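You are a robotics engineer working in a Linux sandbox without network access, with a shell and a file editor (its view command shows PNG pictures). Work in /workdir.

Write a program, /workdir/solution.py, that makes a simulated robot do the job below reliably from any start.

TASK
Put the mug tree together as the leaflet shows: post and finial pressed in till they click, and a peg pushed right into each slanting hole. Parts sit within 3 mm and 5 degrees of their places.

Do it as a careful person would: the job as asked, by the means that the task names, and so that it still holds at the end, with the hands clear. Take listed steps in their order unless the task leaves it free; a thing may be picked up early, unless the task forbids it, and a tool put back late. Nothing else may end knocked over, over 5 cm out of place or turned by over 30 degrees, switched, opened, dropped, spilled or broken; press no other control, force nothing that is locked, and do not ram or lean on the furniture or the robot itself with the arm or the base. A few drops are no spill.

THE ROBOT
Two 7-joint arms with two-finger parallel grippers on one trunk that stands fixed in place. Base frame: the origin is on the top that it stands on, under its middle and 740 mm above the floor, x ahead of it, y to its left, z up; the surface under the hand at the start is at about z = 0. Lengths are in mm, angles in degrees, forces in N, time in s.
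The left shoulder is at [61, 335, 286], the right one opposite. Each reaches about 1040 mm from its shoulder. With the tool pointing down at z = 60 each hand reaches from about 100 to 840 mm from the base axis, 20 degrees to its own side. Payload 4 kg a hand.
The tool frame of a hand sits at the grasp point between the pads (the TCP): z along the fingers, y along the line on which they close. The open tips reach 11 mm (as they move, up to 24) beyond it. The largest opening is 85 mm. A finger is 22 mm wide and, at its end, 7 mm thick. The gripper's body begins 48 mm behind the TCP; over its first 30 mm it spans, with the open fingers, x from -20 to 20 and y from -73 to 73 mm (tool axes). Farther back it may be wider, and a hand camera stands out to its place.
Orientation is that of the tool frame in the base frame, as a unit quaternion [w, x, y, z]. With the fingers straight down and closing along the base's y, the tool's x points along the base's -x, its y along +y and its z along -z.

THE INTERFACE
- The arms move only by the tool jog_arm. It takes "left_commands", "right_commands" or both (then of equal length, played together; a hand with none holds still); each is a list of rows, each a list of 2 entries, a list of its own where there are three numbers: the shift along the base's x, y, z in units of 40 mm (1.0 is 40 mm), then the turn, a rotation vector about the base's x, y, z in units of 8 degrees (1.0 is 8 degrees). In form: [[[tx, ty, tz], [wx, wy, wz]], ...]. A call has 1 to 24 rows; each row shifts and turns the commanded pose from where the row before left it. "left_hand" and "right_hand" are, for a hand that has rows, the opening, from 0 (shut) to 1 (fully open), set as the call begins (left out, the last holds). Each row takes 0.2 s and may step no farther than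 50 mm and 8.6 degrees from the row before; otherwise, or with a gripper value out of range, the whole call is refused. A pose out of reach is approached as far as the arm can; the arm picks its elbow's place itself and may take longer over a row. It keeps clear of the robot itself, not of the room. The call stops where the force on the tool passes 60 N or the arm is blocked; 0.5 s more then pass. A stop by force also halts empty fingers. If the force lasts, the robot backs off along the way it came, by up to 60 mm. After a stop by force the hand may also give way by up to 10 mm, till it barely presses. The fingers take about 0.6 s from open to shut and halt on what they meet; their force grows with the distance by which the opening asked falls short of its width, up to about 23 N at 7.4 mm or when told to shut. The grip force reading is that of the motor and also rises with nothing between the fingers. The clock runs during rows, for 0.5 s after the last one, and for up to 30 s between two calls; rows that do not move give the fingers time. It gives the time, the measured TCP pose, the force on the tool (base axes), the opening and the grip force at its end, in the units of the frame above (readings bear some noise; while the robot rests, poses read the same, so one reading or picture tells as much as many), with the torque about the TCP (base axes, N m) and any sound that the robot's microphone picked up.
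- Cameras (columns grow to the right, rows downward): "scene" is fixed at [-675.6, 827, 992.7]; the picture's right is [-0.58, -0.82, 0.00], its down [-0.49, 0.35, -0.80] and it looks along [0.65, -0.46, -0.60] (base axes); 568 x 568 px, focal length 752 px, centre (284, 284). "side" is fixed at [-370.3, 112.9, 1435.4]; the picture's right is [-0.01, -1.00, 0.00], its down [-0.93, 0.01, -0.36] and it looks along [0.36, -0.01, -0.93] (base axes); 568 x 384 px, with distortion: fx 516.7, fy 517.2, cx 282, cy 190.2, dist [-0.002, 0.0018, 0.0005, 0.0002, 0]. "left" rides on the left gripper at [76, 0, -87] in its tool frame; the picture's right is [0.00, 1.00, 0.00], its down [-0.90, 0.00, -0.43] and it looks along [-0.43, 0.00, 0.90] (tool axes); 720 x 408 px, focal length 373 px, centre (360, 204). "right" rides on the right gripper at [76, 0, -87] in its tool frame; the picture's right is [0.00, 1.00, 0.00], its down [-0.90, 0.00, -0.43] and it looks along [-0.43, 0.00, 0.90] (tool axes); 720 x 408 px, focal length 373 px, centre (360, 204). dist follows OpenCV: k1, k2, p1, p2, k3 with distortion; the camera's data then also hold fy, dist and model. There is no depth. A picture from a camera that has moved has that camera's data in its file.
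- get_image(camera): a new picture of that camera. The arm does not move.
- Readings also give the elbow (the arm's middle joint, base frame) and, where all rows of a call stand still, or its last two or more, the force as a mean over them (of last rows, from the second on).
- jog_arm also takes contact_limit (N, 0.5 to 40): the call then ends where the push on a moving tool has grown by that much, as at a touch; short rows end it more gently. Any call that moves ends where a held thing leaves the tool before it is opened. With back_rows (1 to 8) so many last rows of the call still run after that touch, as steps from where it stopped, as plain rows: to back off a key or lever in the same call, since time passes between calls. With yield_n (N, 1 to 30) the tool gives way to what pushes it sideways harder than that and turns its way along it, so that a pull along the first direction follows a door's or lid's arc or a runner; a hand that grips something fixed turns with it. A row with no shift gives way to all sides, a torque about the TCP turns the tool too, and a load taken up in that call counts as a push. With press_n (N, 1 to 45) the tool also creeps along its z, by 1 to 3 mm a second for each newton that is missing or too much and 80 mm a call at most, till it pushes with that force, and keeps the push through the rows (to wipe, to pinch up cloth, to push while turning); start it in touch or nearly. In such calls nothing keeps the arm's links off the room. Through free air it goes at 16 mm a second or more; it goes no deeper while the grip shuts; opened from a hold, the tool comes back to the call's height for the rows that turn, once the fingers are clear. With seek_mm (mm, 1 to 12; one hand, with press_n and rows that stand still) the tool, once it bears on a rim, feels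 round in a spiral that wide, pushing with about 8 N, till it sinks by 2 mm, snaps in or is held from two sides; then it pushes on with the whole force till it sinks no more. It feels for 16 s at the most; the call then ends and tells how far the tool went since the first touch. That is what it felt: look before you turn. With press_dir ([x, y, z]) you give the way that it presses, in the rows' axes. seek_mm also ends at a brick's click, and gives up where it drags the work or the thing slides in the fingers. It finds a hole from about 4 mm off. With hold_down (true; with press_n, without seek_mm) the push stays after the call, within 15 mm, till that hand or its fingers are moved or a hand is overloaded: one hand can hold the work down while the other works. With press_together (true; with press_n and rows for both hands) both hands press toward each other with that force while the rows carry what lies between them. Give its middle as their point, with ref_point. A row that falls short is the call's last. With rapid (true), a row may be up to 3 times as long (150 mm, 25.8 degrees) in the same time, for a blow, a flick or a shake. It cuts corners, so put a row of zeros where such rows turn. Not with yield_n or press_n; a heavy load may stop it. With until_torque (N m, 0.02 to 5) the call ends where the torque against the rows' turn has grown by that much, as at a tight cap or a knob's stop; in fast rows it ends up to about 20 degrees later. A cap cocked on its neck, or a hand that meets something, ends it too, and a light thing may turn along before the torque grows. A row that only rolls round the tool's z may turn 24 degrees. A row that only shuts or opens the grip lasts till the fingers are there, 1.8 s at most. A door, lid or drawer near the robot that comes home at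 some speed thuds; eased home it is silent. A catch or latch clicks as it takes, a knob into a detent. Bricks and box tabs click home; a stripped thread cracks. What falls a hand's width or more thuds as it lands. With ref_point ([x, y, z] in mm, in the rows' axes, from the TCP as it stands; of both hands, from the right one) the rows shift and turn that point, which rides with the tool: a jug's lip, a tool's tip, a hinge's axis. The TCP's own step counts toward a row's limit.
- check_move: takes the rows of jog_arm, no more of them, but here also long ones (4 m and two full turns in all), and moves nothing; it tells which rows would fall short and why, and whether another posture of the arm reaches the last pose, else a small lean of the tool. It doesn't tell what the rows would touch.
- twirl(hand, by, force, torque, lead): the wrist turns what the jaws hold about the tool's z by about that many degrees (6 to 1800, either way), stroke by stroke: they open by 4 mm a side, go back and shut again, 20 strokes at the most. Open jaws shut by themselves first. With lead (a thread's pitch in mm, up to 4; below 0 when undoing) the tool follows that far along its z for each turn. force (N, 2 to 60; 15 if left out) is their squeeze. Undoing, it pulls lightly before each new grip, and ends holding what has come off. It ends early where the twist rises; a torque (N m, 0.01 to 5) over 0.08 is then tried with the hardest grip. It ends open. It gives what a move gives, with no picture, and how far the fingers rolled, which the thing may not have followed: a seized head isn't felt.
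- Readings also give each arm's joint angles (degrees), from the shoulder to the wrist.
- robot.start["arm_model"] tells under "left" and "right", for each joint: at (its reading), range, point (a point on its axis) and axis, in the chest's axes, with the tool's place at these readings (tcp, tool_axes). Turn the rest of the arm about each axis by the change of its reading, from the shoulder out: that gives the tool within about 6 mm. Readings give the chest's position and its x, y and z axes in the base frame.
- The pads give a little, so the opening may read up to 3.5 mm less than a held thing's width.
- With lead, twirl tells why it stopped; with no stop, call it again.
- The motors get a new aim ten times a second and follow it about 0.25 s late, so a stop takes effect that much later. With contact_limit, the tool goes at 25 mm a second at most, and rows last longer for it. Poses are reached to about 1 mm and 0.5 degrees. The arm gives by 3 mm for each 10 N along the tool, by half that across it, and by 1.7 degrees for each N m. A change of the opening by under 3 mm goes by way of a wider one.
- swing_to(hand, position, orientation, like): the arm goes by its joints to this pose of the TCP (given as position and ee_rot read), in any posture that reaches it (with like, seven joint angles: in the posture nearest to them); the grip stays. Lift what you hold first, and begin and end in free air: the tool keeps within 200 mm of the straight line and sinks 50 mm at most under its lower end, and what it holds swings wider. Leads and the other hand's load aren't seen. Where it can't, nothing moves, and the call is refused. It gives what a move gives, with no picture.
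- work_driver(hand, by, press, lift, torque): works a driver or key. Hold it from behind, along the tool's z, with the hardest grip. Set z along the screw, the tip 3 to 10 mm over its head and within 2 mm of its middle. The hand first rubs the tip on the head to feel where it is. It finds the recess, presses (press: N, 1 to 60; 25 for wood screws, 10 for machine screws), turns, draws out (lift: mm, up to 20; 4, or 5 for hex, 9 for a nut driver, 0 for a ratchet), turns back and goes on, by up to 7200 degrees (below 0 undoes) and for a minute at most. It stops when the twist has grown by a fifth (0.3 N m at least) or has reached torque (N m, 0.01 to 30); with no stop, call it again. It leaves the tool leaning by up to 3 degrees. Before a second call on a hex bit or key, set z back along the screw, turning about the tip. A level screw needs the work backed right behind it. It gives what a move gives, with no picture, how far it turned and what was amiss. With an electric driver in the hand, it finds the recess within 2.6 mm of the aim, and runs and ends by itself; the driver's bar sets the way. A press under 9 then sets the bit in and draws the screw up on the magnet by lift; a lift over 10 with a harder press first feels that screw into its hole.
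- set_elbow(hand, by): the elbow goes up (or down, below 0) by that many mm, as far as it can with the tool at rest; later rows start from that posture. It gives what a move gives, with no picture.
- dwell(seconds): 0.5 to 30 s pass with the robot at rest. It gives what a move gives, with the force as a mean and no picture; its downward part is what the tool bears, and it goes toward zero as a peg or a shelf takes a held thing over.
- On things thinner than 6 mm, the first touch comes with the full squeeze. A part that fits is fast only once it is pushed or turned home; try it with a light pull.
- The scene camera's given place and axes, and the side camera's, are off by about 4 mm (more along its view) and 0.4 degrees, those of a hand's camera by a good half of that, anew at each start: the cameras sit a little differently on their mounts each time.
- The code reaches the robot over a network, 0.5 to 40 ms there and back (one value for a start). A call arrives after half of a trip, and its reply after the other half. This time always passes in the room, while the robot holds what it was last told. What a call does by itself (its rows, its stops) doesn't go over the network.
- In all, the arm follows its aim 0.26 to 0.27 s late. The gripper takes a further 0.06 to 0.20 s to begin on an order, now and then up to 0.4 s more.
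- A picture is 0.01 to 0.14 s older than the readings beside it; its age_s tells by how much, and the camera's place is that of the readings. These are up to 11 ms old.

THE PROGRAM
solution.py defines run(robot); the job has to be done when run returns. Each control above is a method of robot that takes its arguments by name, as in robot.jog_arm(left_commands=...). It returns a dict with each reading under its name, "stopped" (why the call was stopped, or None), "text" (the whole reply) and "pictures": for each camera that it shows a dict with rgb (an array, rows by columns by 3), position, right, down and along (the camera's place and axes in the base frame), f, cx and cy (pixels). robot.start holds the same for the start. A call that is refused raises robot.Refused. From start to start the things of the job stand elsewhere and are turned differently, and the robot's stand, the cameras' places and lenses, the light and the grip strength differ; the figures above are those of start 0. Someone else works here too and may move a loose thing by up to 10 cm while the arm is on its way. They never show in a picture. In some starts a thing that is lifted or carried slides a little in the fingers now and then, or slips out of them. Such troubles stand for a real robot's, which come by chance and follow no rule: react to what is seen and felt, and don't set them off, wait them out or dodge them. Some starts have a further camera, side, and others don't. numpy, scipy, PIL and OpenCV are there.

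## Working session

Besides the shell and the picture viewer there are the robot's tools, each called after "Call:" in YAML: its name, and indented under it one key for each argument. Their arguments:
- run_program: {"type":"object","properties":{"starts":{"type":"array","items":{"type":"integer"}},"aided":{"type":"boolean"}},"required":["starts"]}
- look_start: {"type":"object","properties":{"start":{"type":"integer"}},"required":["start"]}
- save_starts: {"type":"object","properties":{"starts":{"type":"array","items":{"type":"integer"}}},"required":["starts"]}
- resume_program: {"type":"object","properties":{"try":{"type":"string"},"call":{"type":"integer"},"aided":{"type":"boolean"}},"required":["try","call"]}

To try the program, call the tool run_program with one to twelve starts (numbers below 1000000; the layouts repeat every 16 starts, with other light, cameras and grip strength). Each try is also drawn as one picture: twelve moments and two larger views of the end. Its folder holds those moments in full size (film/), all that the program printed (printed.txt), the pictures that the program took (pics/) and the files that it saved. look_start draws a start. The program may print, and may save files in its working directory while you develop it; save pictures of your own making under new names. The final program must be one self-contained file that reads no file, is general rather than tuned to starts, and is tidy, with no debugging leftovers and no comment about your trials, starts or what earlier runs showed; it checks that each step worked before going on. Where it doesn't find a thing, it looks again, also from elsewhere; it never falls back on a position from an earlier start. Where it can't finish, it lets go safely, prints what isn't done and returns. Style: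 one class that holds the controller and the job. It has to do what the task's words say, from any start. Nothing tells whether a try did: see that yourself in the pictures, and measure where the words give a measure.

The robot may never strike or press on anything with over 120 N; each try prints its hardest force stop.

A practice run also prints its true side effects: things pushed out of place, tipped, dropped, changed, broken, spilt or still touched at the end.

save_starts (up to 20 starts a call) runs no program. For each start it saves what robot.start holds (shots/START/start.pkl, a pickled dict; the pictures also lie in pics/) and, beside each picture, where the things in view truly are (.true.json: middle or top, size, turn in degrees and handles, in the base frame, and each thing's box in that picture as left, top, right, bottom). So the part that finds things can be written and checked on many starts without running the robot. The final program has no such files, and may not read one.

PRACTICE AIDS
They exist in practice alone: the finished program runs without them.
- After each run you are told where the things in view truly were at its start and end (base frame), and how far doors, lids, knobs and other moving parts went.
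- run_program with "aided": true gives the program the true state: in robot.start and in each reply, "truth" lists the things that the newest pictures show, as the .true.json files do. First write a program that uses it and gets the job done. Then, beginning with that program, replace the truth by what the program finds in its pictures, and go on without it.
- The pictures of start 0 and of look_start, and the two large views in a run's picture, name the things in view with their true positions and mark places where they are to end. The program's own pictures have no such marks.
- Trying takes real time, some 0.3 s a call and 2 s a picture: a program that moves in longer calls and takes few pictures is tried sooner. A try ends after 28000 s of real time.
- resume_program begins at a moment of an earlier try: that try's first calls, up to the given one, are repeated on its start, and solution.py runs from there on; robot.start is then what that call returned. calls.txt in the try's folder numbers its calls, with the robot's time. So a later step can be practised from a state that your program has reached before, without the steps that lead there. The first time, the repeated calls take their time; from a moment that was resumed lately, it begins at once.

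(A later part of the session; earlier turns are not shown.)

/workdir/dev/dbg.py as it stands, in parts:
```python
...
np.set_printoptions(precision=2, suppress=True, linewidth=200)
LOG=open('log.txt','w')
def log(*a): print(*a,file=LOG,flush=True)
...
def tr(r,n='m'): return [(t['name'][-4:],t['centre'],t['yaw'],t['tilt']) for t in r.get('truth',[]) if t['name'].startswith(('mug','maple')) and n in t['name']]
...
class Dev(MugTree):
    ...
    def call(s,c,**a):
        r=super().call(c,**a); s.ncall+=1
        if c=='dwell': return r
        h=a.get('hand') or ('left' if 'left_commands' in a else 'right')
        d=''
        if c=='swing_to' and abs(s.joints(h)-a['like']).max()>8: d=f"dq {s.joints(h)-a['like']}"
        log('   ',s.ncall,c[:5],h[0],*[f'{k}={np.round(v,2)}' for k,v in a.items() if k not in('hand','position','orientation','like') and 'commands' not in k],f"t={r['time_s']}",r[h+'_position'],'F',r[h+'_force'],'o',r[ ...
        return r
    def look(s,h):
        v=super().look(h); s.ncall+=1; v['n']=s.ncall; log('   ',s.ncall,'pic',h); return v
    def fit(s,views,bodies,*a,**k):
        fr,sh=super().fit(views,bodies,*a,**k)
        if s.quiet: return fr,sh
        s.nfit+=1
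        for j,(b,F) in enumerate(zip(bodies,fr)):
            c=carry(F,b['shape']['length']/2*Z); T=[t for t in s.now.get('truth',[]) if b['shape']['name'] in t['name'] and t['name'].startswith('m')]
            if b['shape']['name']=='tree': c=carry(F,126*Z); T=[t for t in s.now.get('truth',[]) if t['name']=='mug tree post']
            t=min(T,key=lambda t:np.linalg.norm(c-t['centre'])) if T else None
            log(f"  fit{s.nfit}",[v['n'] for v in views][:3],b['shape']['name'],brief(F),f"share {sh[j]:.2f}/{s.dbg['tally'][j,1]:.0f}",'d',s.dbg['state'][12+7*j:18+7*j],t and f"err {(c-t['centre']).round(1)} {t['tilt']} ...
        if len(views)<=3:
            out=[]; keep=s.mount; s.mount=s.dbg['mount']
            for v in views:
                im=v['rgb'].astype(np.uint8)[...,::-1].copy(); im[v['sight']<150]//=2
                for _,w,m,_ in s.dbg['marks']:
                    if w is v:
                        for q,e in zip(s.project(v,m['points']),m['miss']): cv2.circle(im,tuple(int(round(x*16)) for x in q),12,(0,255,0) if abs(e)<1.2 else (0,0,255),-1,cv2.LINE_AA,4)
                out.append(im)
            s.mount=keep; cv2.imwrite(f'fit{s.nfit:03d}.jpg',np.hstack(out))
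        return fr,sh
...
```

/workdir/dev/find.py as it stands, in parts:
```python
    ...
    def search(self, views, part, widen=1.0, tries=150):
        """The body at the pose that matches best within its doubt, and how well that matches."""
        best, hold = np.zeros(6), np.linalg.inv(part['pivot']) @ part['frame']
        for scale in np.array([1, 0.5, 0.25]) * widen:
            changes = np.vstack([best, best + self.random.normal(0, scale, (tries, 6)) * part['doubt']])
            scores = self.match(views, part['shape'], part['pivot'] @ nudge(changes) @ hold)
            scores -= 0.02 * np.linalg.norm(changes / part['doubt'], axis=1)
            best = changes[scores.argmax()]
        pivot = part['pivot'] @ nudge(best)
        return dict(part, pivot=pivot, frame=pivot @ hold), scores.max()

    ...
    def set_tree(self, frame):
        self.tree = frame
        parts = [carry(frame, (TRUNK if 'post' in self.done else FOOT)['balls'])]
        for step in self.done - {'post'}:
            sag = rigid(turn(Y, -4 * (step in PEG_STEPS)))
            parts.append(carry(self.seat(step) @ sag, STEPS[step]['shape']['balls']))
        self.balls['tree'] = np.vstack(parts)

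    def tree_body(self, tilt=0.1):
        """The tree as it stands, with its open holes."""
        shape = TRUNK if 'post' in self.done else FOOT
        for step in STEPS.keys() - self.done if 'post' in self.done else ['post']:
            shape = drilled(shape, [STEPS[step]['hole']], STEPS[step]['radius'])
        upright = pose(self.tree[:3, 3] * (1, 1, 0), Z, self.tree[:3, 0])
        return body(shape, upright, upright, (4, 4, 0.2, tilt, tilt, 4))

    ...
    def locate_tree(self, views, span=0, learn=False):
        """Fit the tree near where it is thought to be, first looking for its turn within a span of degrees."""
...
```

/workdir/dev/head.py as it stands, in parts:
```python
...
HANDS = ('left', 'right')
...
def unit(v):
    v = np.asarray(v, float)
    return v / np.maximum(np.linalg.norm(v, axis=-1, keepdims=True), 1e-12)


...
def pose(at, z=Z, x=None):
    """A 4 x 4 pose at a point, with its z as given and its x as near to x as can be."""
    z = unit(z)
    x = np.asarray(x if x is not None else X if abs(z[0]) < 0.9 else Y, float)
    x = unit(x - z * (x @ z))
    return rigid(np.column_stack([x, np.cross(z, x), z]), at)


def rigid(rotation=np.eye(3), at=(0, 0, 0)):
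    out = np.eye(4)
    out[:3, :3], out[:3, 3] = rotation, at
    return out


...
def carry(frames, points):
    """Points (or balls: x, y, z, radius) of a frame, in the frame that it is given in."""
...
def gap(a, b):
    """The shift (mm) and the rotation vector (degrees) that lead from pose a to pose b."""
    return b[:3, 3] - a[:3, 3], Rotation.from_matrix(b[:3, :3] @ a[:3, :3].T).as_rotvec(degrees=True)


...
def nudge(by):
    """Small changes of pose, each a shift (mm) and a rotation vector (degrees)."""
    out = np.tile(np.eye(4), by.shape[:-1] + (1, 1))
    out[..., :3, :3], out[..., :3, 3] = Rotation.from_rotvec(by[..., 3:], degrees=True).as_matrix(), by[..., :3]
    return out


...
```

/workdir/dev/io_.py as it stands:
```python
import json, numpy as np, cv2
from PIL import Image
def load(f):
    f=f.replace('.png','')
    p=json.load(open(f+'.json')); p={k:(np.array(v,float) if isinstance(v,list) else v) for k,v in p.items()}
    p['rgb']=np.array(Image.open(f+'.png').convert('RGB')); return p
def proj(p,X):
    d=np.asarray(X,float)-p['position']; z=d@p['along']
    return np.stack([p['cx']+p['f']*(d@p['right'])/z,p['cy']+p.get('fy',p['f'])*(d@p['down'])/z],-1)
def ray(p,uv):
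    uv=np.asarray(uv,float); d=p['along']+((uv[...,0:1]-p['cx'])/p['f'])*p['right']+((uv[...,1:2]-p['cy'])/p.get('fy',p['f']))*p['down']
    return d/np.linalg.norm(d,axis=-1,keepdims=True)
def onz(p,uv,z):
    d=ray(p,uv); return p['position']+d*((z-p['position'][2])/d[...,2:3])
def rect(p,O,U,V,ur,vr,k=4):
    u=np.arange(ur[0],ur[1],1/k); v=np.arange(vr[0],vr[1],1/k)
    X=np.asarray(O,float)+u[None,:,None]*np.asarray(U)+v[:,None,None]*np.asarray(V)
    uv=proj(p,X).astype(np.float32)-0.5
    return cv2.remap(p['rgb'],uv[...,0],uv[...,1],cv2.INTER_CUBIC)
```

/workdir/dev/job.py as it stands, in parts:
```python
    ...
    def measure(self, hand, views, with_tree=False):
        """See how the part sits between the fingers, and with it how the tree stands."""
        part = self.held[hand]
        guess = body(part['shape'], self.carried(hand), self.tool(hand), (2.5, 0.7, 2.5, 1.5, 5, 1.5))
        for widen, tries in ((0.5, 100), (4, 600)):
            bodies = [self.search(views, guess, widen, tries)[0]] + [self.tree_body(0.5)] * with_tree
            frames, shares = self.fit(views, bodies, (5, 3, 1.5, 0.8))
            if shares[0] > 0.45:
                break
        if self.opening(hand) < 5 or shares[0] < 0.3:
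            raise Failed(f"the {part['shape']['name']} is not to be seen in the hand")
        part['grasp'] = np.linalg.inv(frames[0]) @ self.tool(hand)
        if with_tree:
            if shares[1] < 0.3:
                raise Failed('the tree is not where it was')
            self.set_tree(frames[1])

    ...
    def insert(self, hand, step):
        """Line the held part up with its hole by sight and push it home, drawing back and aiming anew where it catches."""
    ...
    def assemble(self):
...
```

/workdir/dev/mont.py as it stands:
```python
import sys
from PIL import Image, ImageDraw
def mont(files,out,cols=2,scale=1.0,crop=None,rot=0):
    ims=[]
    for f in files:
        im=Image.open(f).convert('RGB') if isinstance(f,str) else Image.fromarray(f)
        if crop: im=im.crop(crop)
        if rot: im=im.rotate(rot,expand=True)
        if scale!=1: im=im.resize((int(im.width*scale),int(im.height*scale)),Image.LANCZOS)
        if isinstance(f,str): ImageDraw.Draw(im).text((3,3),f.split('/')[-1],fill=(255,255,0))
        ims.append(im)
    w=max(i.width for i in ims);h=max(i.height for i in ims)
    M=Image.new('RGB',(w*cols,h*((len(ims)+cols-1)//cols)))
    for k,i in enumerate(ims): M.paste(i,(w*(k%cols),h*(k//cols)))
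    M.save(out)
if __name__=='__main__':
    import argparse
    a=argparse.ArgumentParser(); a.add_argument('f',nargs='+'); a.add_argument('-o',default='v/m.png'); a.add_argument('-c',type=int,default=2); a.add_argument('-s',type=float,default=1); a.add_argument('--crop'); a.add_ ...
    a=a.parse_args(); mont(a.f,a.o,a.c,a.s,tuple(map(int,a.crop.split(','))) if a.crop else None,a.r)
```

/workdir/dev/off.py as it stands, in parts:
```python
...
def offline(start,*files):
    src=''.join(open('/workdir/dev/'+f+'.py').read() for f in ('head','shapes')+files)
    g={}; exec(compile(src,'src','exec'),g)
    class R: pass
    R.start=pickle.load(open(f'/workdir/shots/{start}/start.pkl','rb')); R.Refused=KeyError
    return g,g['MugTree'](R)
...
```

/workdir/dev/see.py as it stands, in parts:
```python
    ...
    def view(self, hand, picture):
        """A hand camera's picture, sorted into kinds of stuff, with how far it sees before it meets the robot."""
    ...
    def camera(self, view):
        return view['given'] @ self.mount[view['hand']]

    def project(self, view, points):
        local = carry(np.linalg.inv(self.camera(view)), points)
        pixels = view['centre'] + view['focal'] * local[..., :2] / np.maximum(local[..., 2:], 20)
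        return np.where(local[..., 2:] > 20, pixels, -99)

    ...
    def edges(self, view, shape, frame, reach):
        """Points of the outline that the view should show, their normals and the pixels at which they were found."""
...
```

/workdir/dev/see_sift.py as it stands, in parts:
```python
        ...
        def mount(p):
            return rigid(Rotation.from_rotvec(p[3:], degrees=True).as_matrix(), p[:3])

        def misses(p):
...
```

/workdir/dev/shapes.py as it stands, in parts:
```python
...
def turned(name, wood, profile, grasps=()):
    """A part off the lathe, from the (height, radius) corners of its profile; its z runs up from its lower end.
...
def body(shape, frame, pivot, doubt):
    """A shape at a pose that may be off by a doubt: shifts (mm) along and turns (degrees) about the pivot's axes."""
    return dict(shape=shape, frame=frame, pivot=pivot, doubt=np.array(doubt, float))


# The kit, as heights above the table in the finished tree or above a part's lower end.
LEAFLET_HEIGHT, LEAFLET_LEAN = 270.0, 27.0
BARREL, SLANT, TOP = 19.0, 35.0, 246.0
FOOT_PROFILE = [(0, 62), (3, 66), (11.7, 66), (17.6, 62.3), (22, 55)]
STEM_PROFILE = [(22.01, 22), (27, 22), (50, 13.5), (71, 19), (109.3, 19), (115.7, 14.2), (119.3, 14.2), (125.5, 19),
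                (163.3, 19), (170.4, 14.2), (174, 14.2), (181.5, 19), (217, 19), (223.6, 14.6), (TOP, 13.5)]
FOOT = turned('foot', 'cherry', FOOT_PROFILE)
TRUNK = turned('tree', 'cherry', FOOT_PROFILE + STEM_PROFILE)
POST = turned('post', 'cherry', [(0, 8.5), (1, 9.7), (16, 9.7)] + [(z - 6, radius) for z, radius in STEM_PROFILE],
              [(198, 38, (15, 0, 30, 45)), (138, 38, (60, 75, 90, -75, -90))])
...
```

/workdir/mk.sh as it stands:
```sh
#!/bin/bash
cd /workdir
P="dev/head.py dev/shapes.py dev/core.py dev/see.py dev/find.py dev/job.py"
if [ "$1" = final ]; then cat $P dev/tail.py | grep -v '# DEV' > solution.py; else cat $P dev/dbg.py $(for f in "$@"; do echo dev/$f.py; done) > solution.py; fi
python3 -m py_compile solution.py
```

View /tmp/m.png

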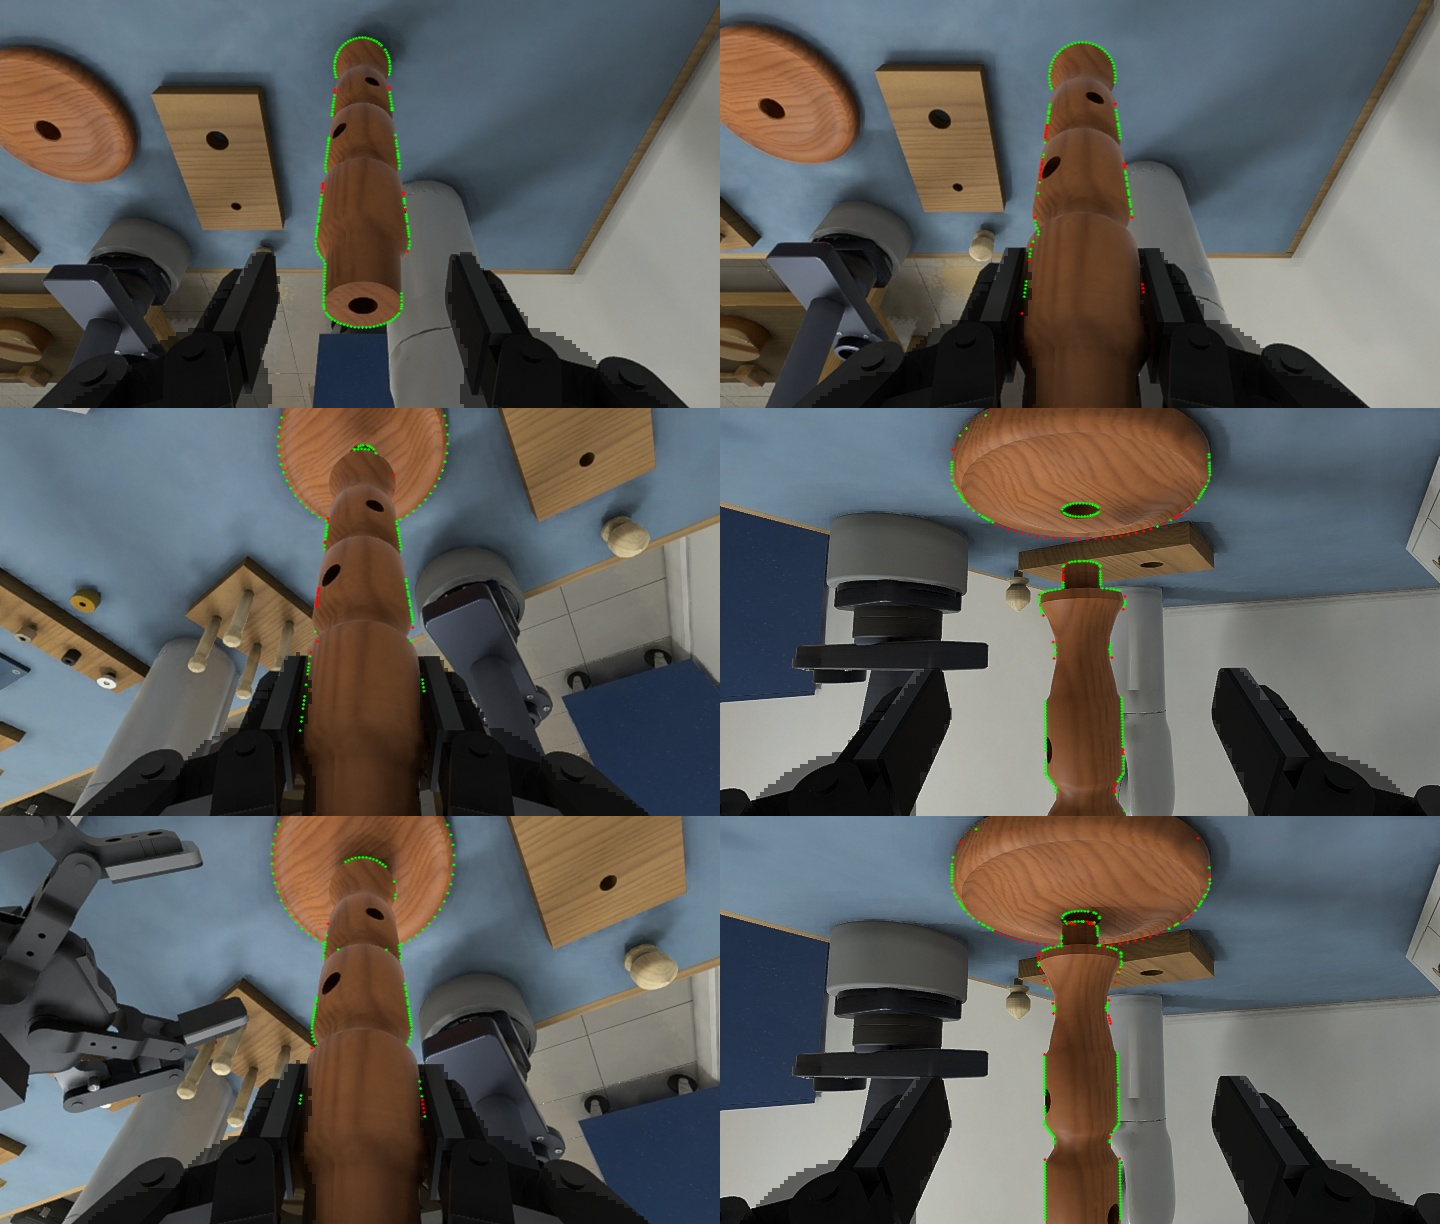

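```bash
cd /workdir && cat dev/off.py; ls runs/021_start0/pics | head -60; python3 dev/mont.py runs/021_start0/pics/061_left.png runs/021_start0/pics/074_left.png -c 1 -s 4 --crop 210,0,520,220 -r 180 -o /tmp/m.png
```

```text
import sys,glob,pickle,time,os,subprocess
sys.path.insert(0,'/workdir/dev'); sys.path.insert(0,'/workdir')
from io_ import load
from mont import mont
import numpy as np, cv2
np.set_printoptions(precision=2, suppress=True, linewidth=200)
def offline(start,*files):
    src=''.join(open('/workdir/dev/'+f+'.py').read() for f in ('head','shapes')+files)
    g={}; exec(compile(src,'src','exec'),g)
    class R: pass
    R.start=pickle.load(open(f'/workdir/shots/{start}/start.pkl','rb')); R.Refused=KeyError
    return g,g['MugTree'](R)
from scipy.spatial.transform import Rotation
class Fake:
    """kinematic stand-in"""
    class Refused(Exception): pass
    def __init__(s,start):
        import json
        s.start=pickle.load(open(f'/workdir/shots/{start}/start.pkl','rb')); s.now=dict(s.start); s.m=None
        seen={}
        for f in glob.glob(f'/workdir/shots/{start}/pics/*.true.json'):
            for t in json.load(open(f))['things']: seen[t['name'],tuple(t['centre'])]=t
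        s.start['truth']=list(seen.values()); s.nswing=0
    def put(s,h,q):
        T=s.m.forward(s.m.arms[h],np.array([q]))[0][0]; x,y,z,w=Rotation.from_matrix(T[:3,:3]).as_quat()
        s.now=dict(s.now); s.now.update({h+'_position':T[:3,3].round(1).tolist(),h+'_ee_rot':[w,x,y,z],h+'_joint angles':list(q),'text':'','stopped':None}); s.now['time_s']+=1; return s.now
    def swing_to(s,hand,position,orientation,like): s.nswing+=1; return s.put(hand,like)
    def dwell(s,seconds): return s.now
    def get_image(s,camera): return s.start
    def jog_arm(s,**k):
        for h in('left','right'):
            if h+'_commands' in k:
                q=np.array(s.now[h+'_joint angles'],float)[None]; T=s.m.forward(s.m.arms[h],q)[0][0]
                for t,w in k[h+'_commands']:
                    T[:3,3]+=np.array(t)*40; T[:3,:3]=Rotation.from_rotvec(np.array(w)*8,degrees=True).as_matrix()@T[:3,:3]
                    q,_=s.m.converge(h,q,T,4)
                s.put(h,q[0])
                if h+'_hand' in k: s.now[h+'_opening']=85*k[h+'_hand']
        return s.now

def overlay(s,views,crop=None,k=2):
    """pictures with the last fit's marks"""
    out=[]
    for v in views:
        im=cv2.resize(v['rgb'].astype(np.uint8),None,fx=k,fy=k,interpolation=cv2.INTER_CUBIC); allp=[]
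        keep=s.mount; s.mount=s.dbg['mount']
        for _,w,m,_ in s.dbg['marks']:
            if w is not v: continue
            p=s.project(v,m['points']); ok=np.zeros(len(p),bool); ok[m['found']]=abs(m['miss'])<1.2; allp.append(p)
            for q,o in zip(p,ok): cv2.circle(im,tuple(int(round(x)) for x in ((q+0.5)*k-0.5)*16),16,(0,255,0) if o else (255,0,0),-1,cv2.LINE_AA,4)
        s.mount=keep
        if crop and sum(map(len,allp)):
            c=(np.vstack(allp).min(0)+np.vstack(allp).max(0))/2*k; im=cv2.getRectSubPix(im,crop,tuple(c))
        out.append(im)
    return out
000_left.json
000_left.png
000_right.json
000_right.png
000_scene.json
000_scene.png
000_side.json
000_side.png
008_left.json
008_left.png
013_right.json
013_right.png
018_left.json
018_left.png
024_left.json
024_left.png
027_left.json
027_left.png
033_left.json
033_left.png
038_right.json
038_right.png
042_right.json
042_right.png
048_right.json
048_right.png
052_right.json
052_right.png
061_right.json
061_right.png
070_right.json
070_right.png
075_right.json
075_right.png
079_left.json
079_left.png
082_right.json
082_right.png
084_left.json
084_left.png
088_left.json
088_left.png
091_right.json
091_right.png
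093_left.json
093_left.png
096_right.json
096_right.png
098_left.json
098_left.png
118_left.json
118_left.png
121_right.json
121_right.png
129_right.json
129_right.png
139_right.json
139_right.png
147_left.json
147_left.pngTraceback (most recent call last):
  File "/workdir/dev/mont.py", line 19, in <module>
    a=a.parse_args(); mont(a.f,a.o,a.c,a.s,tuple(map(int,a.crop.split(','))) if a.crop else None,a.r)
                      ~~~~^^^^^^^^^^^^^^^^^^^^^^^^^^^^^^^^^^^^^^^^^^^^^^^^^^^^^^^^^^^^^^^^^^^^^^^^^^^
  File "/workdir/dev/mont.py", line 6, in mont
    im=Image.open(f).convert('RGB') if isinstance(f,str) else Image.fromarray(f)
       ~~~~~~~~~~^^^
    fp = builtins.open(filename, "rb")
FileNotFoundError: [Errno 2] No such file or directory: 'runs/021_start0/pics/061_left.png'
```

View /tmp/m.png

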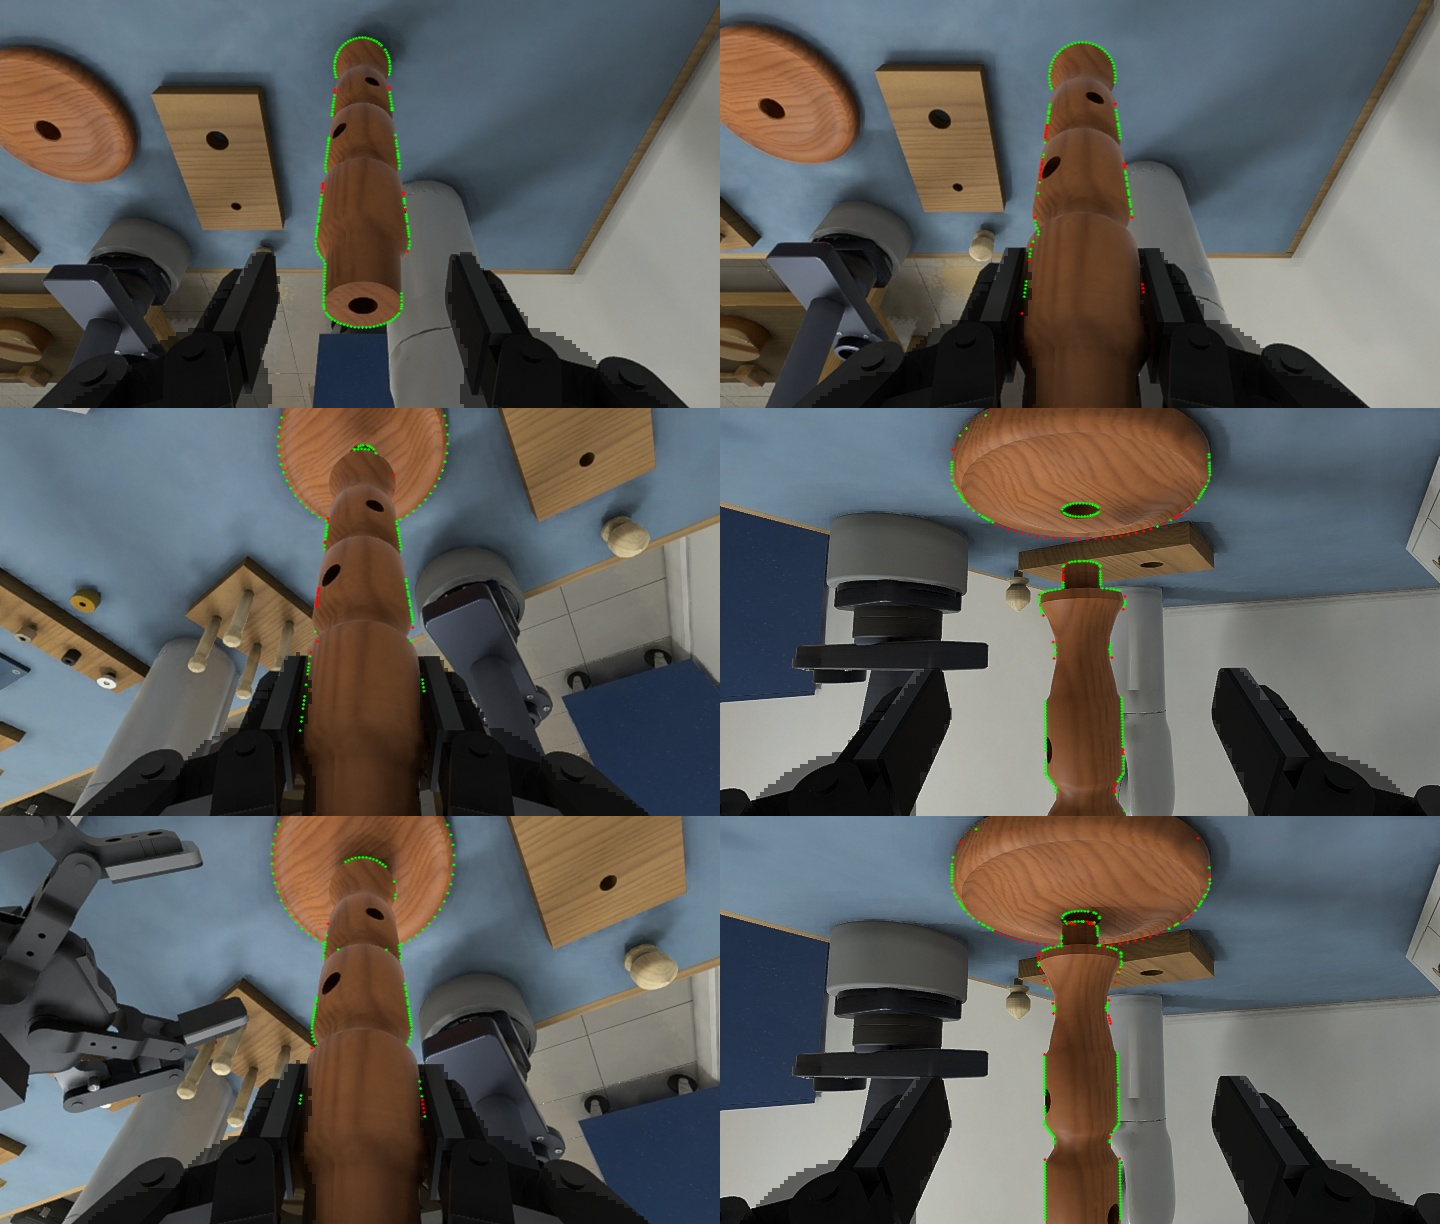

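```bash
cd /workdir && python3 dev/mont.py runs/021_start0/pics/079_left.png runs/021_start0/pics/093_left.png -c 2 -s 3 --crop 210,0,520,300 -r 180 -o /tmp/m.png; head -20 runs/021_start0/calls.txt | cut -c1-150; cat runs/021_start0/pics/079_left.json
```

```text
1 1.2 s jog_arm
2 2.1 s jog_arm
3 6.4 s swing_to
4 10.6 s swing_to
5 11.6 s dwell
6 11.6 s get_image
7 15.5 s swing_to
8 19.1 s swing_to
9 20.1 s dwell
10 20.1 s get_image
11 22.5 s swing_to
12 27.2 s swing_to
13 28.2 s dwell
14 28.2 s get_image
15 34.0 s swing_to
16 39.4 s swing_to
17 40.4 s dwell
18 40.4 s get_image
19 43.3 s swing_to
20 44.3 s dwell
{"position": [271.3, 184.6, 98.8], "right": [0.8651, -0.5016, -0.0005], "down": [-0.0611, -0.1064, 0.9925], "along": [-0.4978, -0.8585, -0.1227], "f": 372.9, "cx": 360.0, "cy": 204.0, "age_s": 0.038}
```

View /tmp/m.png

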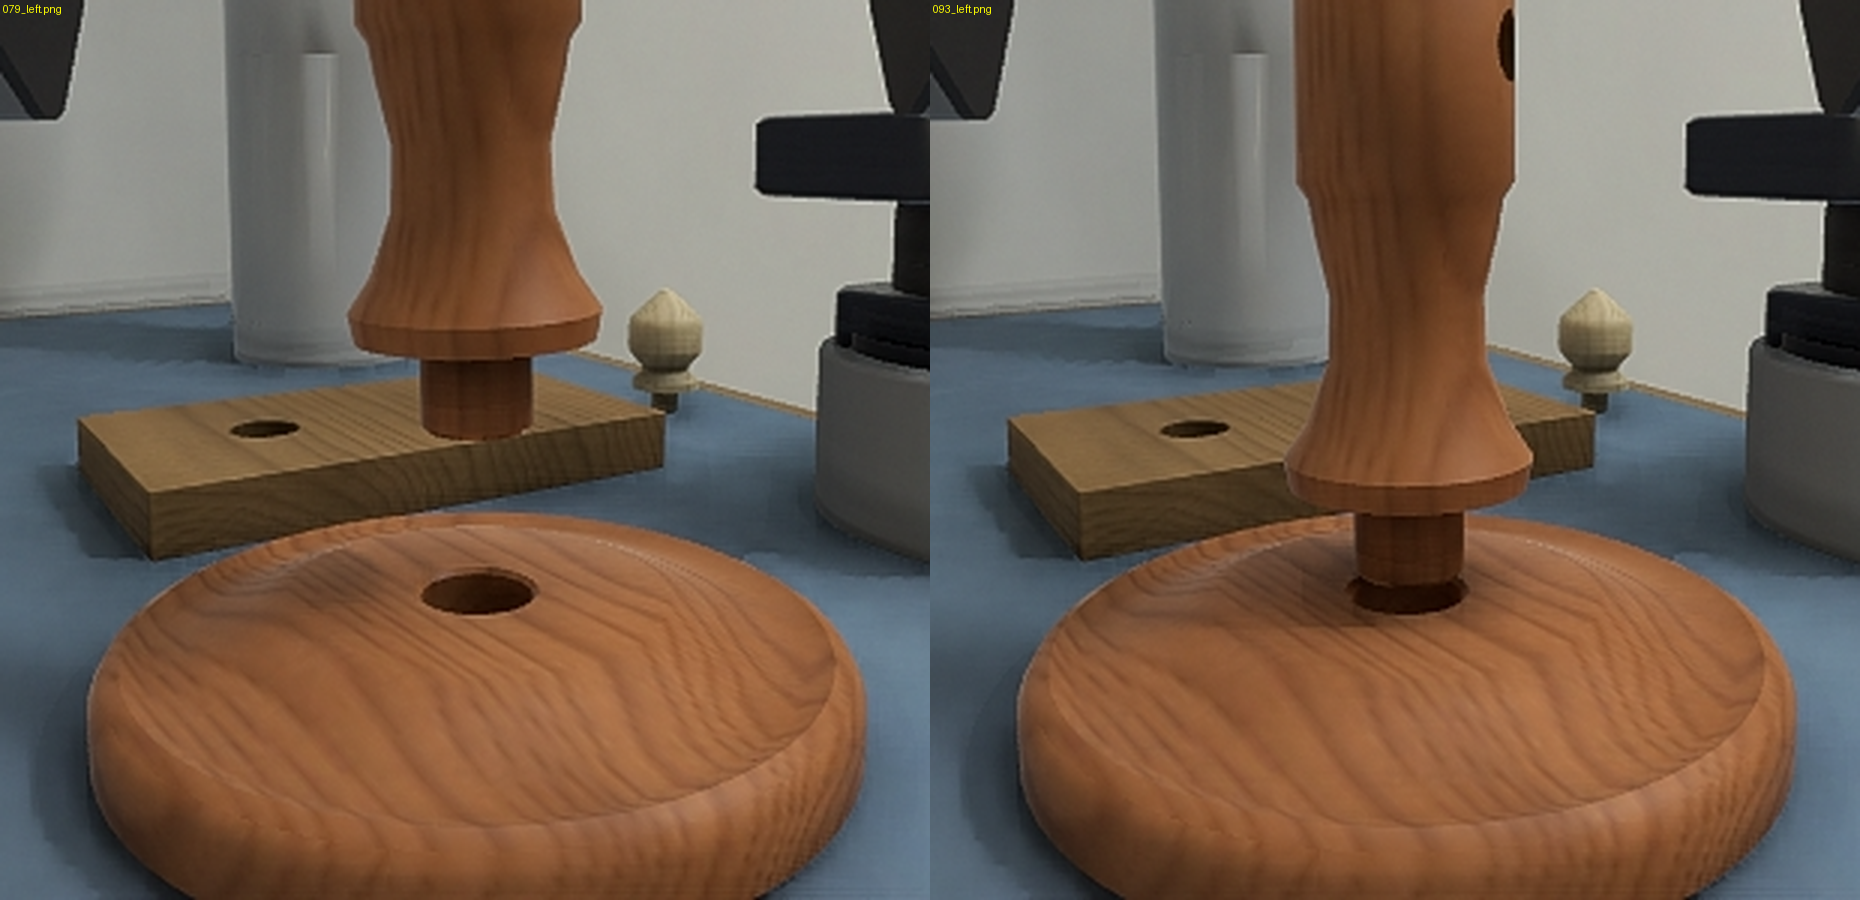

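```bash
cd /workdir && cat dev/io_.py; cat > dev/t20.py <<'E'
from off import *
import json
from PIL import Image
from scipy.optimize import least_squares
g,s=offline(0,'core','see','find')
globals().update({k:v for k,v in g.items() if not k.startswith('__')})
D='/workdir/runs/021_start0/pics/'
def V(n):
    f=glob.glob(D+f'{n:03d}_*.png')[0]; p=json.load(open(f[:-3]+'json')); p['rgb']=np.array(Image.open(f).convert('RGB'))
    v=s.view(f.split('_')[-1][:-4],p); v['sight'][:]=5000; return v
sur=[V(n) for n in (8,13,18,24,27,33,38,42,48,52)]
s.set_tree(rigid(at=(175,17,0))); s.locate_tree(sur,learn=True)
print(s.tree[:3,3],[gap(np.eye(4),m) for m in s.mount.values()])
side=[V(79),V(75),V(70),V(61)]
def foot(p):
    return [(0,p[0]),(p[1],p[2]),(p[3],p[2]),(p[4],p[5]),(p[6],p[7]),(p[6]+.01,p[8]),(p[9],p[10]),(22,p[11])]
# residual map
def resid(views,shape,frame):
    out=[]
    for v in views:
        m=s.edges(v,shape,frame,2.5); loc=carry(np.linalg.inv(frame),m['points'])
        d=np.linalg.norm(m['points']-s.camera(v)[:3,3],axis=1)
        e=((m['at']-s.project(v,m['points']))*m['normals']).sum(1)*d/v['focal']
        nz=[(loc[i,2],np.hypot(*loc[i,:2]),e[i],m['rim'][i]) for i in range(len(e))]
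        out+=nz
    return np.array(out)
def table(r,step=2):
    key=np.round(r[:,:2]/step)
    for k in np.unique(key,axis=0):
        m=(key==k).all(1)
        if m.sum()>3: print(r[m,:2].mean(0).round(1),m.sum(),np.median(r[m,2]).round(2),np.percentile(r[m,2],(25,75)).round(2))
table(resid(side[:1],s.tree_body()['shape'],s.tree),1)
print(); table(resid(sur+side[1:],s.tree_body()['shape'],s.tree),1)
E
python3 dev/t20.py
```

```text
import json, numpy as np, cv2
from PIL import Image
def load(f):
    f=f.replace('.png','')
    p=json.load(open(f+'.json')); p={k:(np.array(v,float) if isinstance(v,list) else v) for k,v in p.items()}
    p['rgb']=np.array(Image.open(f+'.png').convert('RGB')); return p
def proj(p,X):
    d=np.asarray(X,float)-p['position']; z=d@p['along']
    return np.stack([p['cx']+p['f']*(d@p['right'])/z,p['cy']+p.get('fy',p['f'])*(d@p['down'])/z],-1)
def ray(p,uv):
    uv=np.asarray(uv,float); d=p['along']+((uv[...,0:1]-p['cx'])/p['f'])*p['right']+((uv[...,1:2]-p['cy'])/p.get('fy',p['f']))*p['down']
    return d/np.linalg.norm(d,axis=-1,keepdims=True)
def onz(p,uv,z):
    d=ray(p,uv); return p['position']+d*((z-p['position'][2])/d[...,2:3])
def rect(p,O,U,V,ur,vr,k=4):
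    u=np.arange(ur[0],ur[1],1/k); v=np.arange(vr[0],vr[1],1/k)
    X=np.asarray(O,float)+u[None,:,None]*np.asarray(U)+v[:,None,None]*np.asarray(V)
    uv=proj(p,X).astype(np.float32)-0.5
    return cv2.remap(p['rgb'],uv[...,0],uv[...,1],cv2.INTER_CUBIC)
[174.73  16.76  -0.16] [(array([0.95, 0.89, 0.82]), array([-0.1 , -0.19,  0.24])), (array([-0.89, -1.35, -0.19]), array([-0.  , -0.08, -0.27]))]
[ 3. 66.] 12 -0.27 [-0.73  1.47]
[11.7 66. ] 9 0.01 [-0.05  0.32]
[17.6 62.3] 12 -1.73 [-1.97 -0.77]
[22. 10.] 27 -0.4 [-0.73  0.4 ]
[22. 55.] 10 -2.47 [-2.73 -2.41]

[ 3. 66.] 273 -0.16 [-0.54  0.08]
[ 4.4 65.9] 7 -0.46 [-1.04 -0.07]
[ 5.9 65.9] 5 -0.16 [-0.95 -0.13]
[ 8.8 65.9] 5 -0.18 [-1.38 -0.15]
[11.7 66. ] 377 -0.18 [-0.5   0.01]
[17.6 62.3] 80 -1.0 [-1.61 -0.46]
[22. 10.] 240 -0.09 [-0.35  0.19]
```

```bash
cd /workdir && cat > dev/t21.py <<'E'
exec(open('/workdir/dev/t20.py').read().split('# residual map')[0])
def rays(views,shape,frame,reach=3):
    O=[];Dd=[]
    for v in views:
        m=s.edges(v,shape,frame,reach); k=~m['rim']; C=np.linalg.inv(frame)@s.camera(v)
        d=unit(np.insert((m['at'][k]-v['centre'])/v['focal'],2,1,1))@C[:3,:3].T
        t=((carry(np.linalg.inv(frame),m['points'][k])-C[:3,3])*d).sum(1)
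        O.append(C[:3,3]+t[:,None]*d); Dd.append(d)
    return np.vstack(O),np.vstack(Dd)
def sd(prof,O,Dd,span=25):
    P=O[:,None]+np.linspace(-span,span,101)[:,None]*Dd[:,None]; q=np.stack([P[...,2],np.hypot(P[...,0],P[...,1])],-1)
    c=np.array([(prof[0][0],0),*prof,(prof[-1][0],0)],float); best=np.full(q.shape[:2],1e9)
    for a,b in zip(c,c[1:]):
        t=np.clip((q-a)@(b-a)/((b-a)@(b-a)+1e-9),0,1); best=np.minimum(best,np.linalg.norm(q-a-t[...,None]*(b-a),axis=-1))
    ins=q[...,1]<np.interp(q[...,0],*np.array(prof,float).T,left=-1,right=-1)
    return (best*np.where(ins,-1,1)).min(1)
views=sur+side*3+[V(84),V(93)]*2
f=lambda p:[(0,p[0]),(3,66),(p[1],66),(p[2],p[3]),(p[4],p[5]),(22,p[6])]
p=np.array([62,11.7,15.5,63,17.5,58,22.])
for it in range(3):
    O,Dd=rays(views,turned('foot','cherry',f(p)),s.tree,2.5 if it<2 else 1.2)
    p0=p.copy(); r=least_squares(lambda p:np.append(sd(f(p),O,Dd)+0.15,0.05*(p-p0)),p,loss='cauchy',f_scale=0.3,diff_step=1e-3); p=r.x; print(p,len(O),np.median(abs(r.fun)))
# post
for n,m,at in ((79,75,(176.5,17.4,51)),(93,91,(173.7,15.9,25.1))):
    vs=[V(n),V(m)]; F=rigid(at=at); (F,),sh=s.fit(vs,[body(POST,F,F,(2,2,2,2,2,.01))]); print(F[:3,3],sh)
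    O,Dd=rays(vs[:1],POST,F,2.5); t=-(O[:,:2]*Dd[:,:2]).sum(1)/(Dd[:,:2]**2).sum(1); P=O+t[:,None]*Dd; ok=abs(t)<6
    h,r=P[ok,2],np.hypot(*P[ok,:2].T)
    print([(int(k*2),round(float(np.mean(r[np.round(h/2)==k])),1)) for k in np.unique(np.round(h/2))])
E
python3 dev/t21.py
```

```text
[174.73  16.76  -0.16] [(array([0.95, 0.89, 0.82]), array([-0.1 , -0.19,  0.24])), (array([-0.89, -1.35, -0.19]), array([-0.  , -0.08, -0.27]))]
[-52.08  11.7   15.19  63.45  16.75  59.41  22.  ] 1432 0.22753605801910526
[-52.08  11.7   15.16  63.42  16.76  59.42  22.  ] 1431 0.22613089322475236
[-52.08  11.7   15.08  63.56  16.76  59.55  22.  ] 1434 0.21639138709837274
[176.17  18.21  52.12] [0.42]
[(-2, 8.0), (0, 8.8), (2, 9.4), (4, 9.6), (6, 9.8), (8, 9.5), (10, 9.7), (16, 21.0), (18, 21.4), (20, 21.4), (22, 21.2), (24, 19.6), (26, 18.4), (28, 17.4), (30, 16.7), (32, 16.0), (34, 15.2), (36, 14.5), (38, 14.0), (40, 13.8), (42, 13.8), (44, 13.7), (46, 13.7), (48, 13.5), (50, 13.7), (52, 14.4), (54, 14.7), (56, 15.2), (58, 15.4), (60, 15.9), (62, 16.3), (64, 16.7), (66, 17.5), (68, 18.5), (70, 18.9), (72, 18.9), (74, 18.9), (76, 18.8), (78, 18.9), (80, 19.0), (82, 19.0), (84, 19.0), (86, 19.0), (88, 19.0), (90, 19.6), (92, 19.2), (94, 18.9), (96, 18.9), (98, 18.7), (100, 18.7), (102, 18.8), (104, 18.6), (106, 17.0), (108, 15.6), (110, 14.4), (112, 14.6), (114, 15.5), (116, 16.0), (118, 17.3), (120, 18.9), (122, 16.9)]
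[173.93  16.44  25.95] [0.52]
[(-2, 8.2), (0, 9.9), (2, 10.1), (4, 10.1), (6, 9.6), (10, 9.3), (16, 21.2), (18, 22.1), (20, 22.1), (22, 21.4), (24, 19.8), (26, 18.8), (28, 17.5), (30, 16.6), (32, 15.9), (34, 15.4), (36, 14.6), (38, 13.8), (40, 13.6), (42, 13.9), (44, 13.7), (46, 13.9), (48, 13.5), (50, 13.3), (52, 14.5), (54, 14.7), (56, 15.4), (58, 15.5), (60, 16.0), (62, 16.4), (64, 16.8), (66, 17.6), (68, 18.6), (70, 19.0), (72, 19.0), (74, 19.0), (76, 18.9), (78, 18.9), (80, 18.9), (82, 18.9), (84, 18.9), (86, 18.9), (88, 18.4), (90, 18.9), (92, 19.0), (94, 19.0), (96, 18.0), (98, 18.9), (100, 19.0), (102, 19.0), (104, 18.4), (106, 16.6), (108, 16.0), (110, 14.7), (112, 14.7), (114, 14.7), (116, 14.8), (118, 15.9), (120, 17.6), (122, 18.8), (124, 19.1), (126, 19.0), (128, 18.8), (130, 18.9), (132, 18.9), (134, 18.9), (136, 18.9), (138, 18.9), (140, 18.9), (142, 18.9), (144, 19.1), (146, 18.6), (148, 19.0), (150, 18.9)]
```

```bash
cd /workdir && python3 - <<'E'
import re
p='dev/shapes.py'; s=open(p).read()
a=s.index('FOOT_PROFILE = '); b=s.index('FOOT = turned')
s=s[:a]+'''FOOT_PROFILE = [(0, 62), (3, 66), (11.7, 66), (15.1, 63.5), (16.8, 59.5), (22, 22)]
STEM_PROFILE = [(22.01, 21), (27, 22), (33, 18), (44, 13.7), (56, 13.7), (71, 17), (75, 19), (109.5, 19), (116, 14.4),
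                (120, 14.4), (126, 19), (163.5, 19), (170, 14.4), (174, 14.4), (181, 19), (217, 19), (223.6, 14.6),
                (TOP, 13.5)]
'''+s[b:]
open(p,'w').write(s)
p='dev/see.py'; s=open(p).read()
a=s.index('    def fit(')
s=s[:a]+'''    def misses(self, view, part, reach):
        """How far a body's outline is off in a view, and how that changes with the camera's mount and the body's pose."""
        mark = self.edges(view, part['shape'], part['frame'], reach)
        between = np.linalg.inv(self.camera(view)) @ part['pivot']
        points, normals = carry(np.linalg.inv(part['pivot']), mark['points']), mark['normals']
        local = carry(between, points)
        plane = local[:, :2] / local[:, 2:]
        pull = np.column_stack([normals, -(plane * normals).sum(1)]) * view['focal'] / local[:, 2:]
        own_pull = pull @ between[:3, :3]
        return dict(mark, miss=((view['centre'] + view['focal'] * plane - mark['at']) * normals).sum(1),
                    by_mount=-np.hstack([pull, np.radians(np.cross(local, pull))]),
                    by_body=np.column_stack([own_pull, np.radians(np.cross(points, own_pull)), np.ones(len(pull))]))

    def fit(self, views, bodies, reaches=(8, 5, 3, 1.5, 0.8), learn=False):
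        """Fit the bodies' outlines to the views, along with the cameras' mounts, looking so many mm for each edge.

        Gives their poses and the share of each outline that was found."""
        size, mounts, fitted = 12 + 7 * len(bodies), dict(self.mount), bodies
        prior = np.diag(np.concatenate([np.zeros(12)] + [np.append(part['doubt'], 0.4) ** -2.0 for part in bodies]))
        prior[:12, :12] = np.linalg.inv(self.mount_doubt)
        state = np.zeros(size)
        for reach in reaches:
            rows, expected = [], np.zeros(len(bodies))
            marks = []  # DEV
            for (k, part), view in itertools.product(enumerate(fitted), views):
                mark, first = self.misses(view, part, reach), 6 * HANDS.index(view['hand'])
                jac = np.zeros((len(mark['miss']), size))
                jac[:, first:first + 6], jac[:, 12 + 7 * k:19 + 7 * k] = mark['by_mount'], mark['by_body']
                rows.append((jac, mark['miss'] + state[18 + 7 * k], np.where(mark['rim'], 2, 100 / max(len(jac), 25)),
                             np.full(len(jac), 0.3 * mark['reach'] + 0.3), np.full(len(jac), k)))
                expected[k] += mark['expected']
                marks.append((view, mark))  # DEV
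            jac, miss, trust, scale, owner = map(np.concatenate, zip(*rows))
            change = np.zeros(size)
            for _ in range(4):
                weighted = jac.T * trust / (1 + ((miss + jac @ change) / scale) ** 2) ** 2
                normal = prior + weighted @ jac
                change = -np.linalg.solve(normal, prior @ state + weighted @ miss)
            state += change
            self.mount = {hand: mounts[hand] @ nudge(state[6 * k:6 * k + 6]) for k, hand in enumerate(HANDS)}
            fitted = [displaced(part, state[12 + 7 * k:18 + 7 * k]) for k, part in enumerate(bodies)]
        shares = np.bincount(owner, abs(miss + jac @ change) < 1.2, len(bodies)) / np.maximum(expected, 30)
        self.dbg = dict(marks=marks, miss=miss + jac @ change, state=state, expected=expected, mount=self.mount, sd=np.sqrt(np.diag(np.linalg.inv(normal))))  # DEV
        if learn and shares.min() > 0.5:
            self.mount_doubt = np.linalg.inv(normal)[:12, :12] + np.diag(np.tile([0.25] * 3 + [0.05] * 3, 2) ** 2)
        else:
            self.mount = mounts
        return [part['frame'] for part in fitted], shares
'''
open(p,'w').write(s)
p='dev/shapes.py'; s=open(p).read()
s=s.replace('''    return dict(shape=shape, frame=frame, pivot=pivot, doubt=np.array(doubt, float))
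''','''    return dict(shape=shape, frame=frame, pivot=pivot, doubt=np.array(doubt, float))


def displaced(part, by):
    pivot = part['pivot'] @ nudge(by)
    return dict(part, pivot=pivot, frame=pivot @ np.linalg.inv(part['pivot']) @ part['frame'])
''')
open(p,'w').write(s)
p='dev/find.py'; s=open(p).read()
s=s.replace('''        best, hold = np.zeros(6), np.linalg.inv(part['pivot']) @ part['frame']
''','''        best = np.zeros(6)
''').replace("part['pivot'] @ nudge(changes) @ hold)","displaced(part, changes)['frame'])").replace('''        pivot = part['pivot'] @ nudge(best)
        return dict(part, pivot=pivot, frame=pivot @ hold), scores.max()''','''        return displaced(part, best), scores.max()''')
open(p,'w').write(s)
p='dev/job.py'; s=open(p).read()
s=s.replace("[self.tree_body(0.5)] * with_tree","[self.tree_body(0.5 if self.holder else 0.1)] * with_tree")
open(p,'w').write(s)
p='dev/dbg.py'; s=open(p).read()
s=s.replace("f'{k}={np.round(v,2)}'","f'{k}={float(v):.2f}'").replace("s.dbg['tally'][j,1]","s.dbg['expected'][j]")
s=s.replace("""                for _,w,m,_ in s.dbg['marks']:
                    if w is v:
                        for q,e in zip(s.project(v,m['points']),m['miss']): cv2""","""                for (w,m),es in zip(s.dbg['marks'],np.split(s.dbg['miss'],np.cumsum([len(m['miss']) for _,m in s.dbg['marks']]))):
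                    if w is v:
                        for q,e in zip(m['at']+es[:,None]*m['normals'],es): cv2""")
s=s.replace("""v['n']=s.ncall; log('   ',s.ncall,'pic',h); return v""","""v['n']=s.ncall; log('   ',s.ncall,'pic',h)
        pickle.dump(dict(n=s.ncall,hand=h,now={k:x for k,x in s.now.items() if k!='pictures'},given=v['given'],state={k:getattr(s,k) for k in('mount','mount_doubt','tree','done','holder','table_tint')},held={k:(p['shape']['name'],p['grasp']) for k,p in s.held.items()}),LOOKS); LOOKS.flush()
        return v""").replace("LOG=open('log.txt','w')","LOG=open('log.txt','w'); LOOKS=open('looks.pkl','wb')")
open(p,'w').write(s)
E
./mk.sh && python3 dev/t20.py 2>&1 | tail -14
```

```text
[ 3. 66.] 12 0.11 [-0.91  1.52]
[11.7 66. ] 9 -0.0 [-0.12  0.42]
[15.1 63.5] 10 -0.23 [-0.46  0.09]
[15.1 63.5] 8 -0.1 [-0.23 -0.05]
[16.8 59.5] 13 -0.2 [-0.29 -0.03]
[22. 10.] 27 -0.24 [-0.73  1.05]

[ 3. 66.] 275 -0.14 [-0.53  0.09]
[ 4.4 66. ] 5 -0.23 [-1.29 -0.  ]
[ 5.9 65.9] 4 -0.08 [-0.4  -0.06]
[11.7 66. ] 412 -0.21 [-0.53  0.02]
[15.1 63.5] 16 -0.05 [-0.37  0.06]
[15.1 63.5] 24 -0.3 [-0.52 -0.08]
[22. 10.] 241 -0.07 [-0.33  0.24]
```

```bash
cd /workdir && cat >> dev/dbg.py <<'E'
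_co=Dev.carry_out
def _carry_out(s,step):
    d={k:v for k,v in s.__dict__.items() if k not in('robot','now','dbg','relief')}; d['relief']=s.relief.astype(np.float16)
    d['loose']={k:dict(p,shape=p['shape']['name']) for k,p in s.loose.items()}; d['held']={k:dict(p,shape=p['shape']['name']) for k,p in s.held.items()}
    import gzip
    if CHECK: pickle.dump(d,gzip.open(f'ck{s.ncall}.gz','wb',1))
    return _co(s,step)
Dev.carry_out=_carry_out; CHECK=False
E
echo 'CHECK=True' > dev/ck.py
cat > dev/res.py <<'E'
CHECK=True
def run(robot):
    import gzip
    class R: pass
    s=Dev.__new__(Dev); s.robot,s.now=robot,robot.start; t=time.time()
    s.__dict__.update(pickle.load(gzip.open(RESUME,'rb'))); s.relief=s.relief.astype(np.float32)
    for d in (s.loose,s.held):
        for p in d.values(): p['shape']=globals()[p['shape'].upper()]
    sb,sv=s.stand_back,s.survey
    def once(name):
        def f(): del s.__dict__[name]
        s.__dict__[name]=f
    once('stand_back'); once('survey')
    try: s.assemble()
    except Exception: log(traceback.format_exc()); print(traceback.format_exc()[-600:])
    log('END',sorted(s.done),time.time()-t,time.process_time(),tr(s.now))
E
./mk.sh ck
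```

```text
(no output)
```

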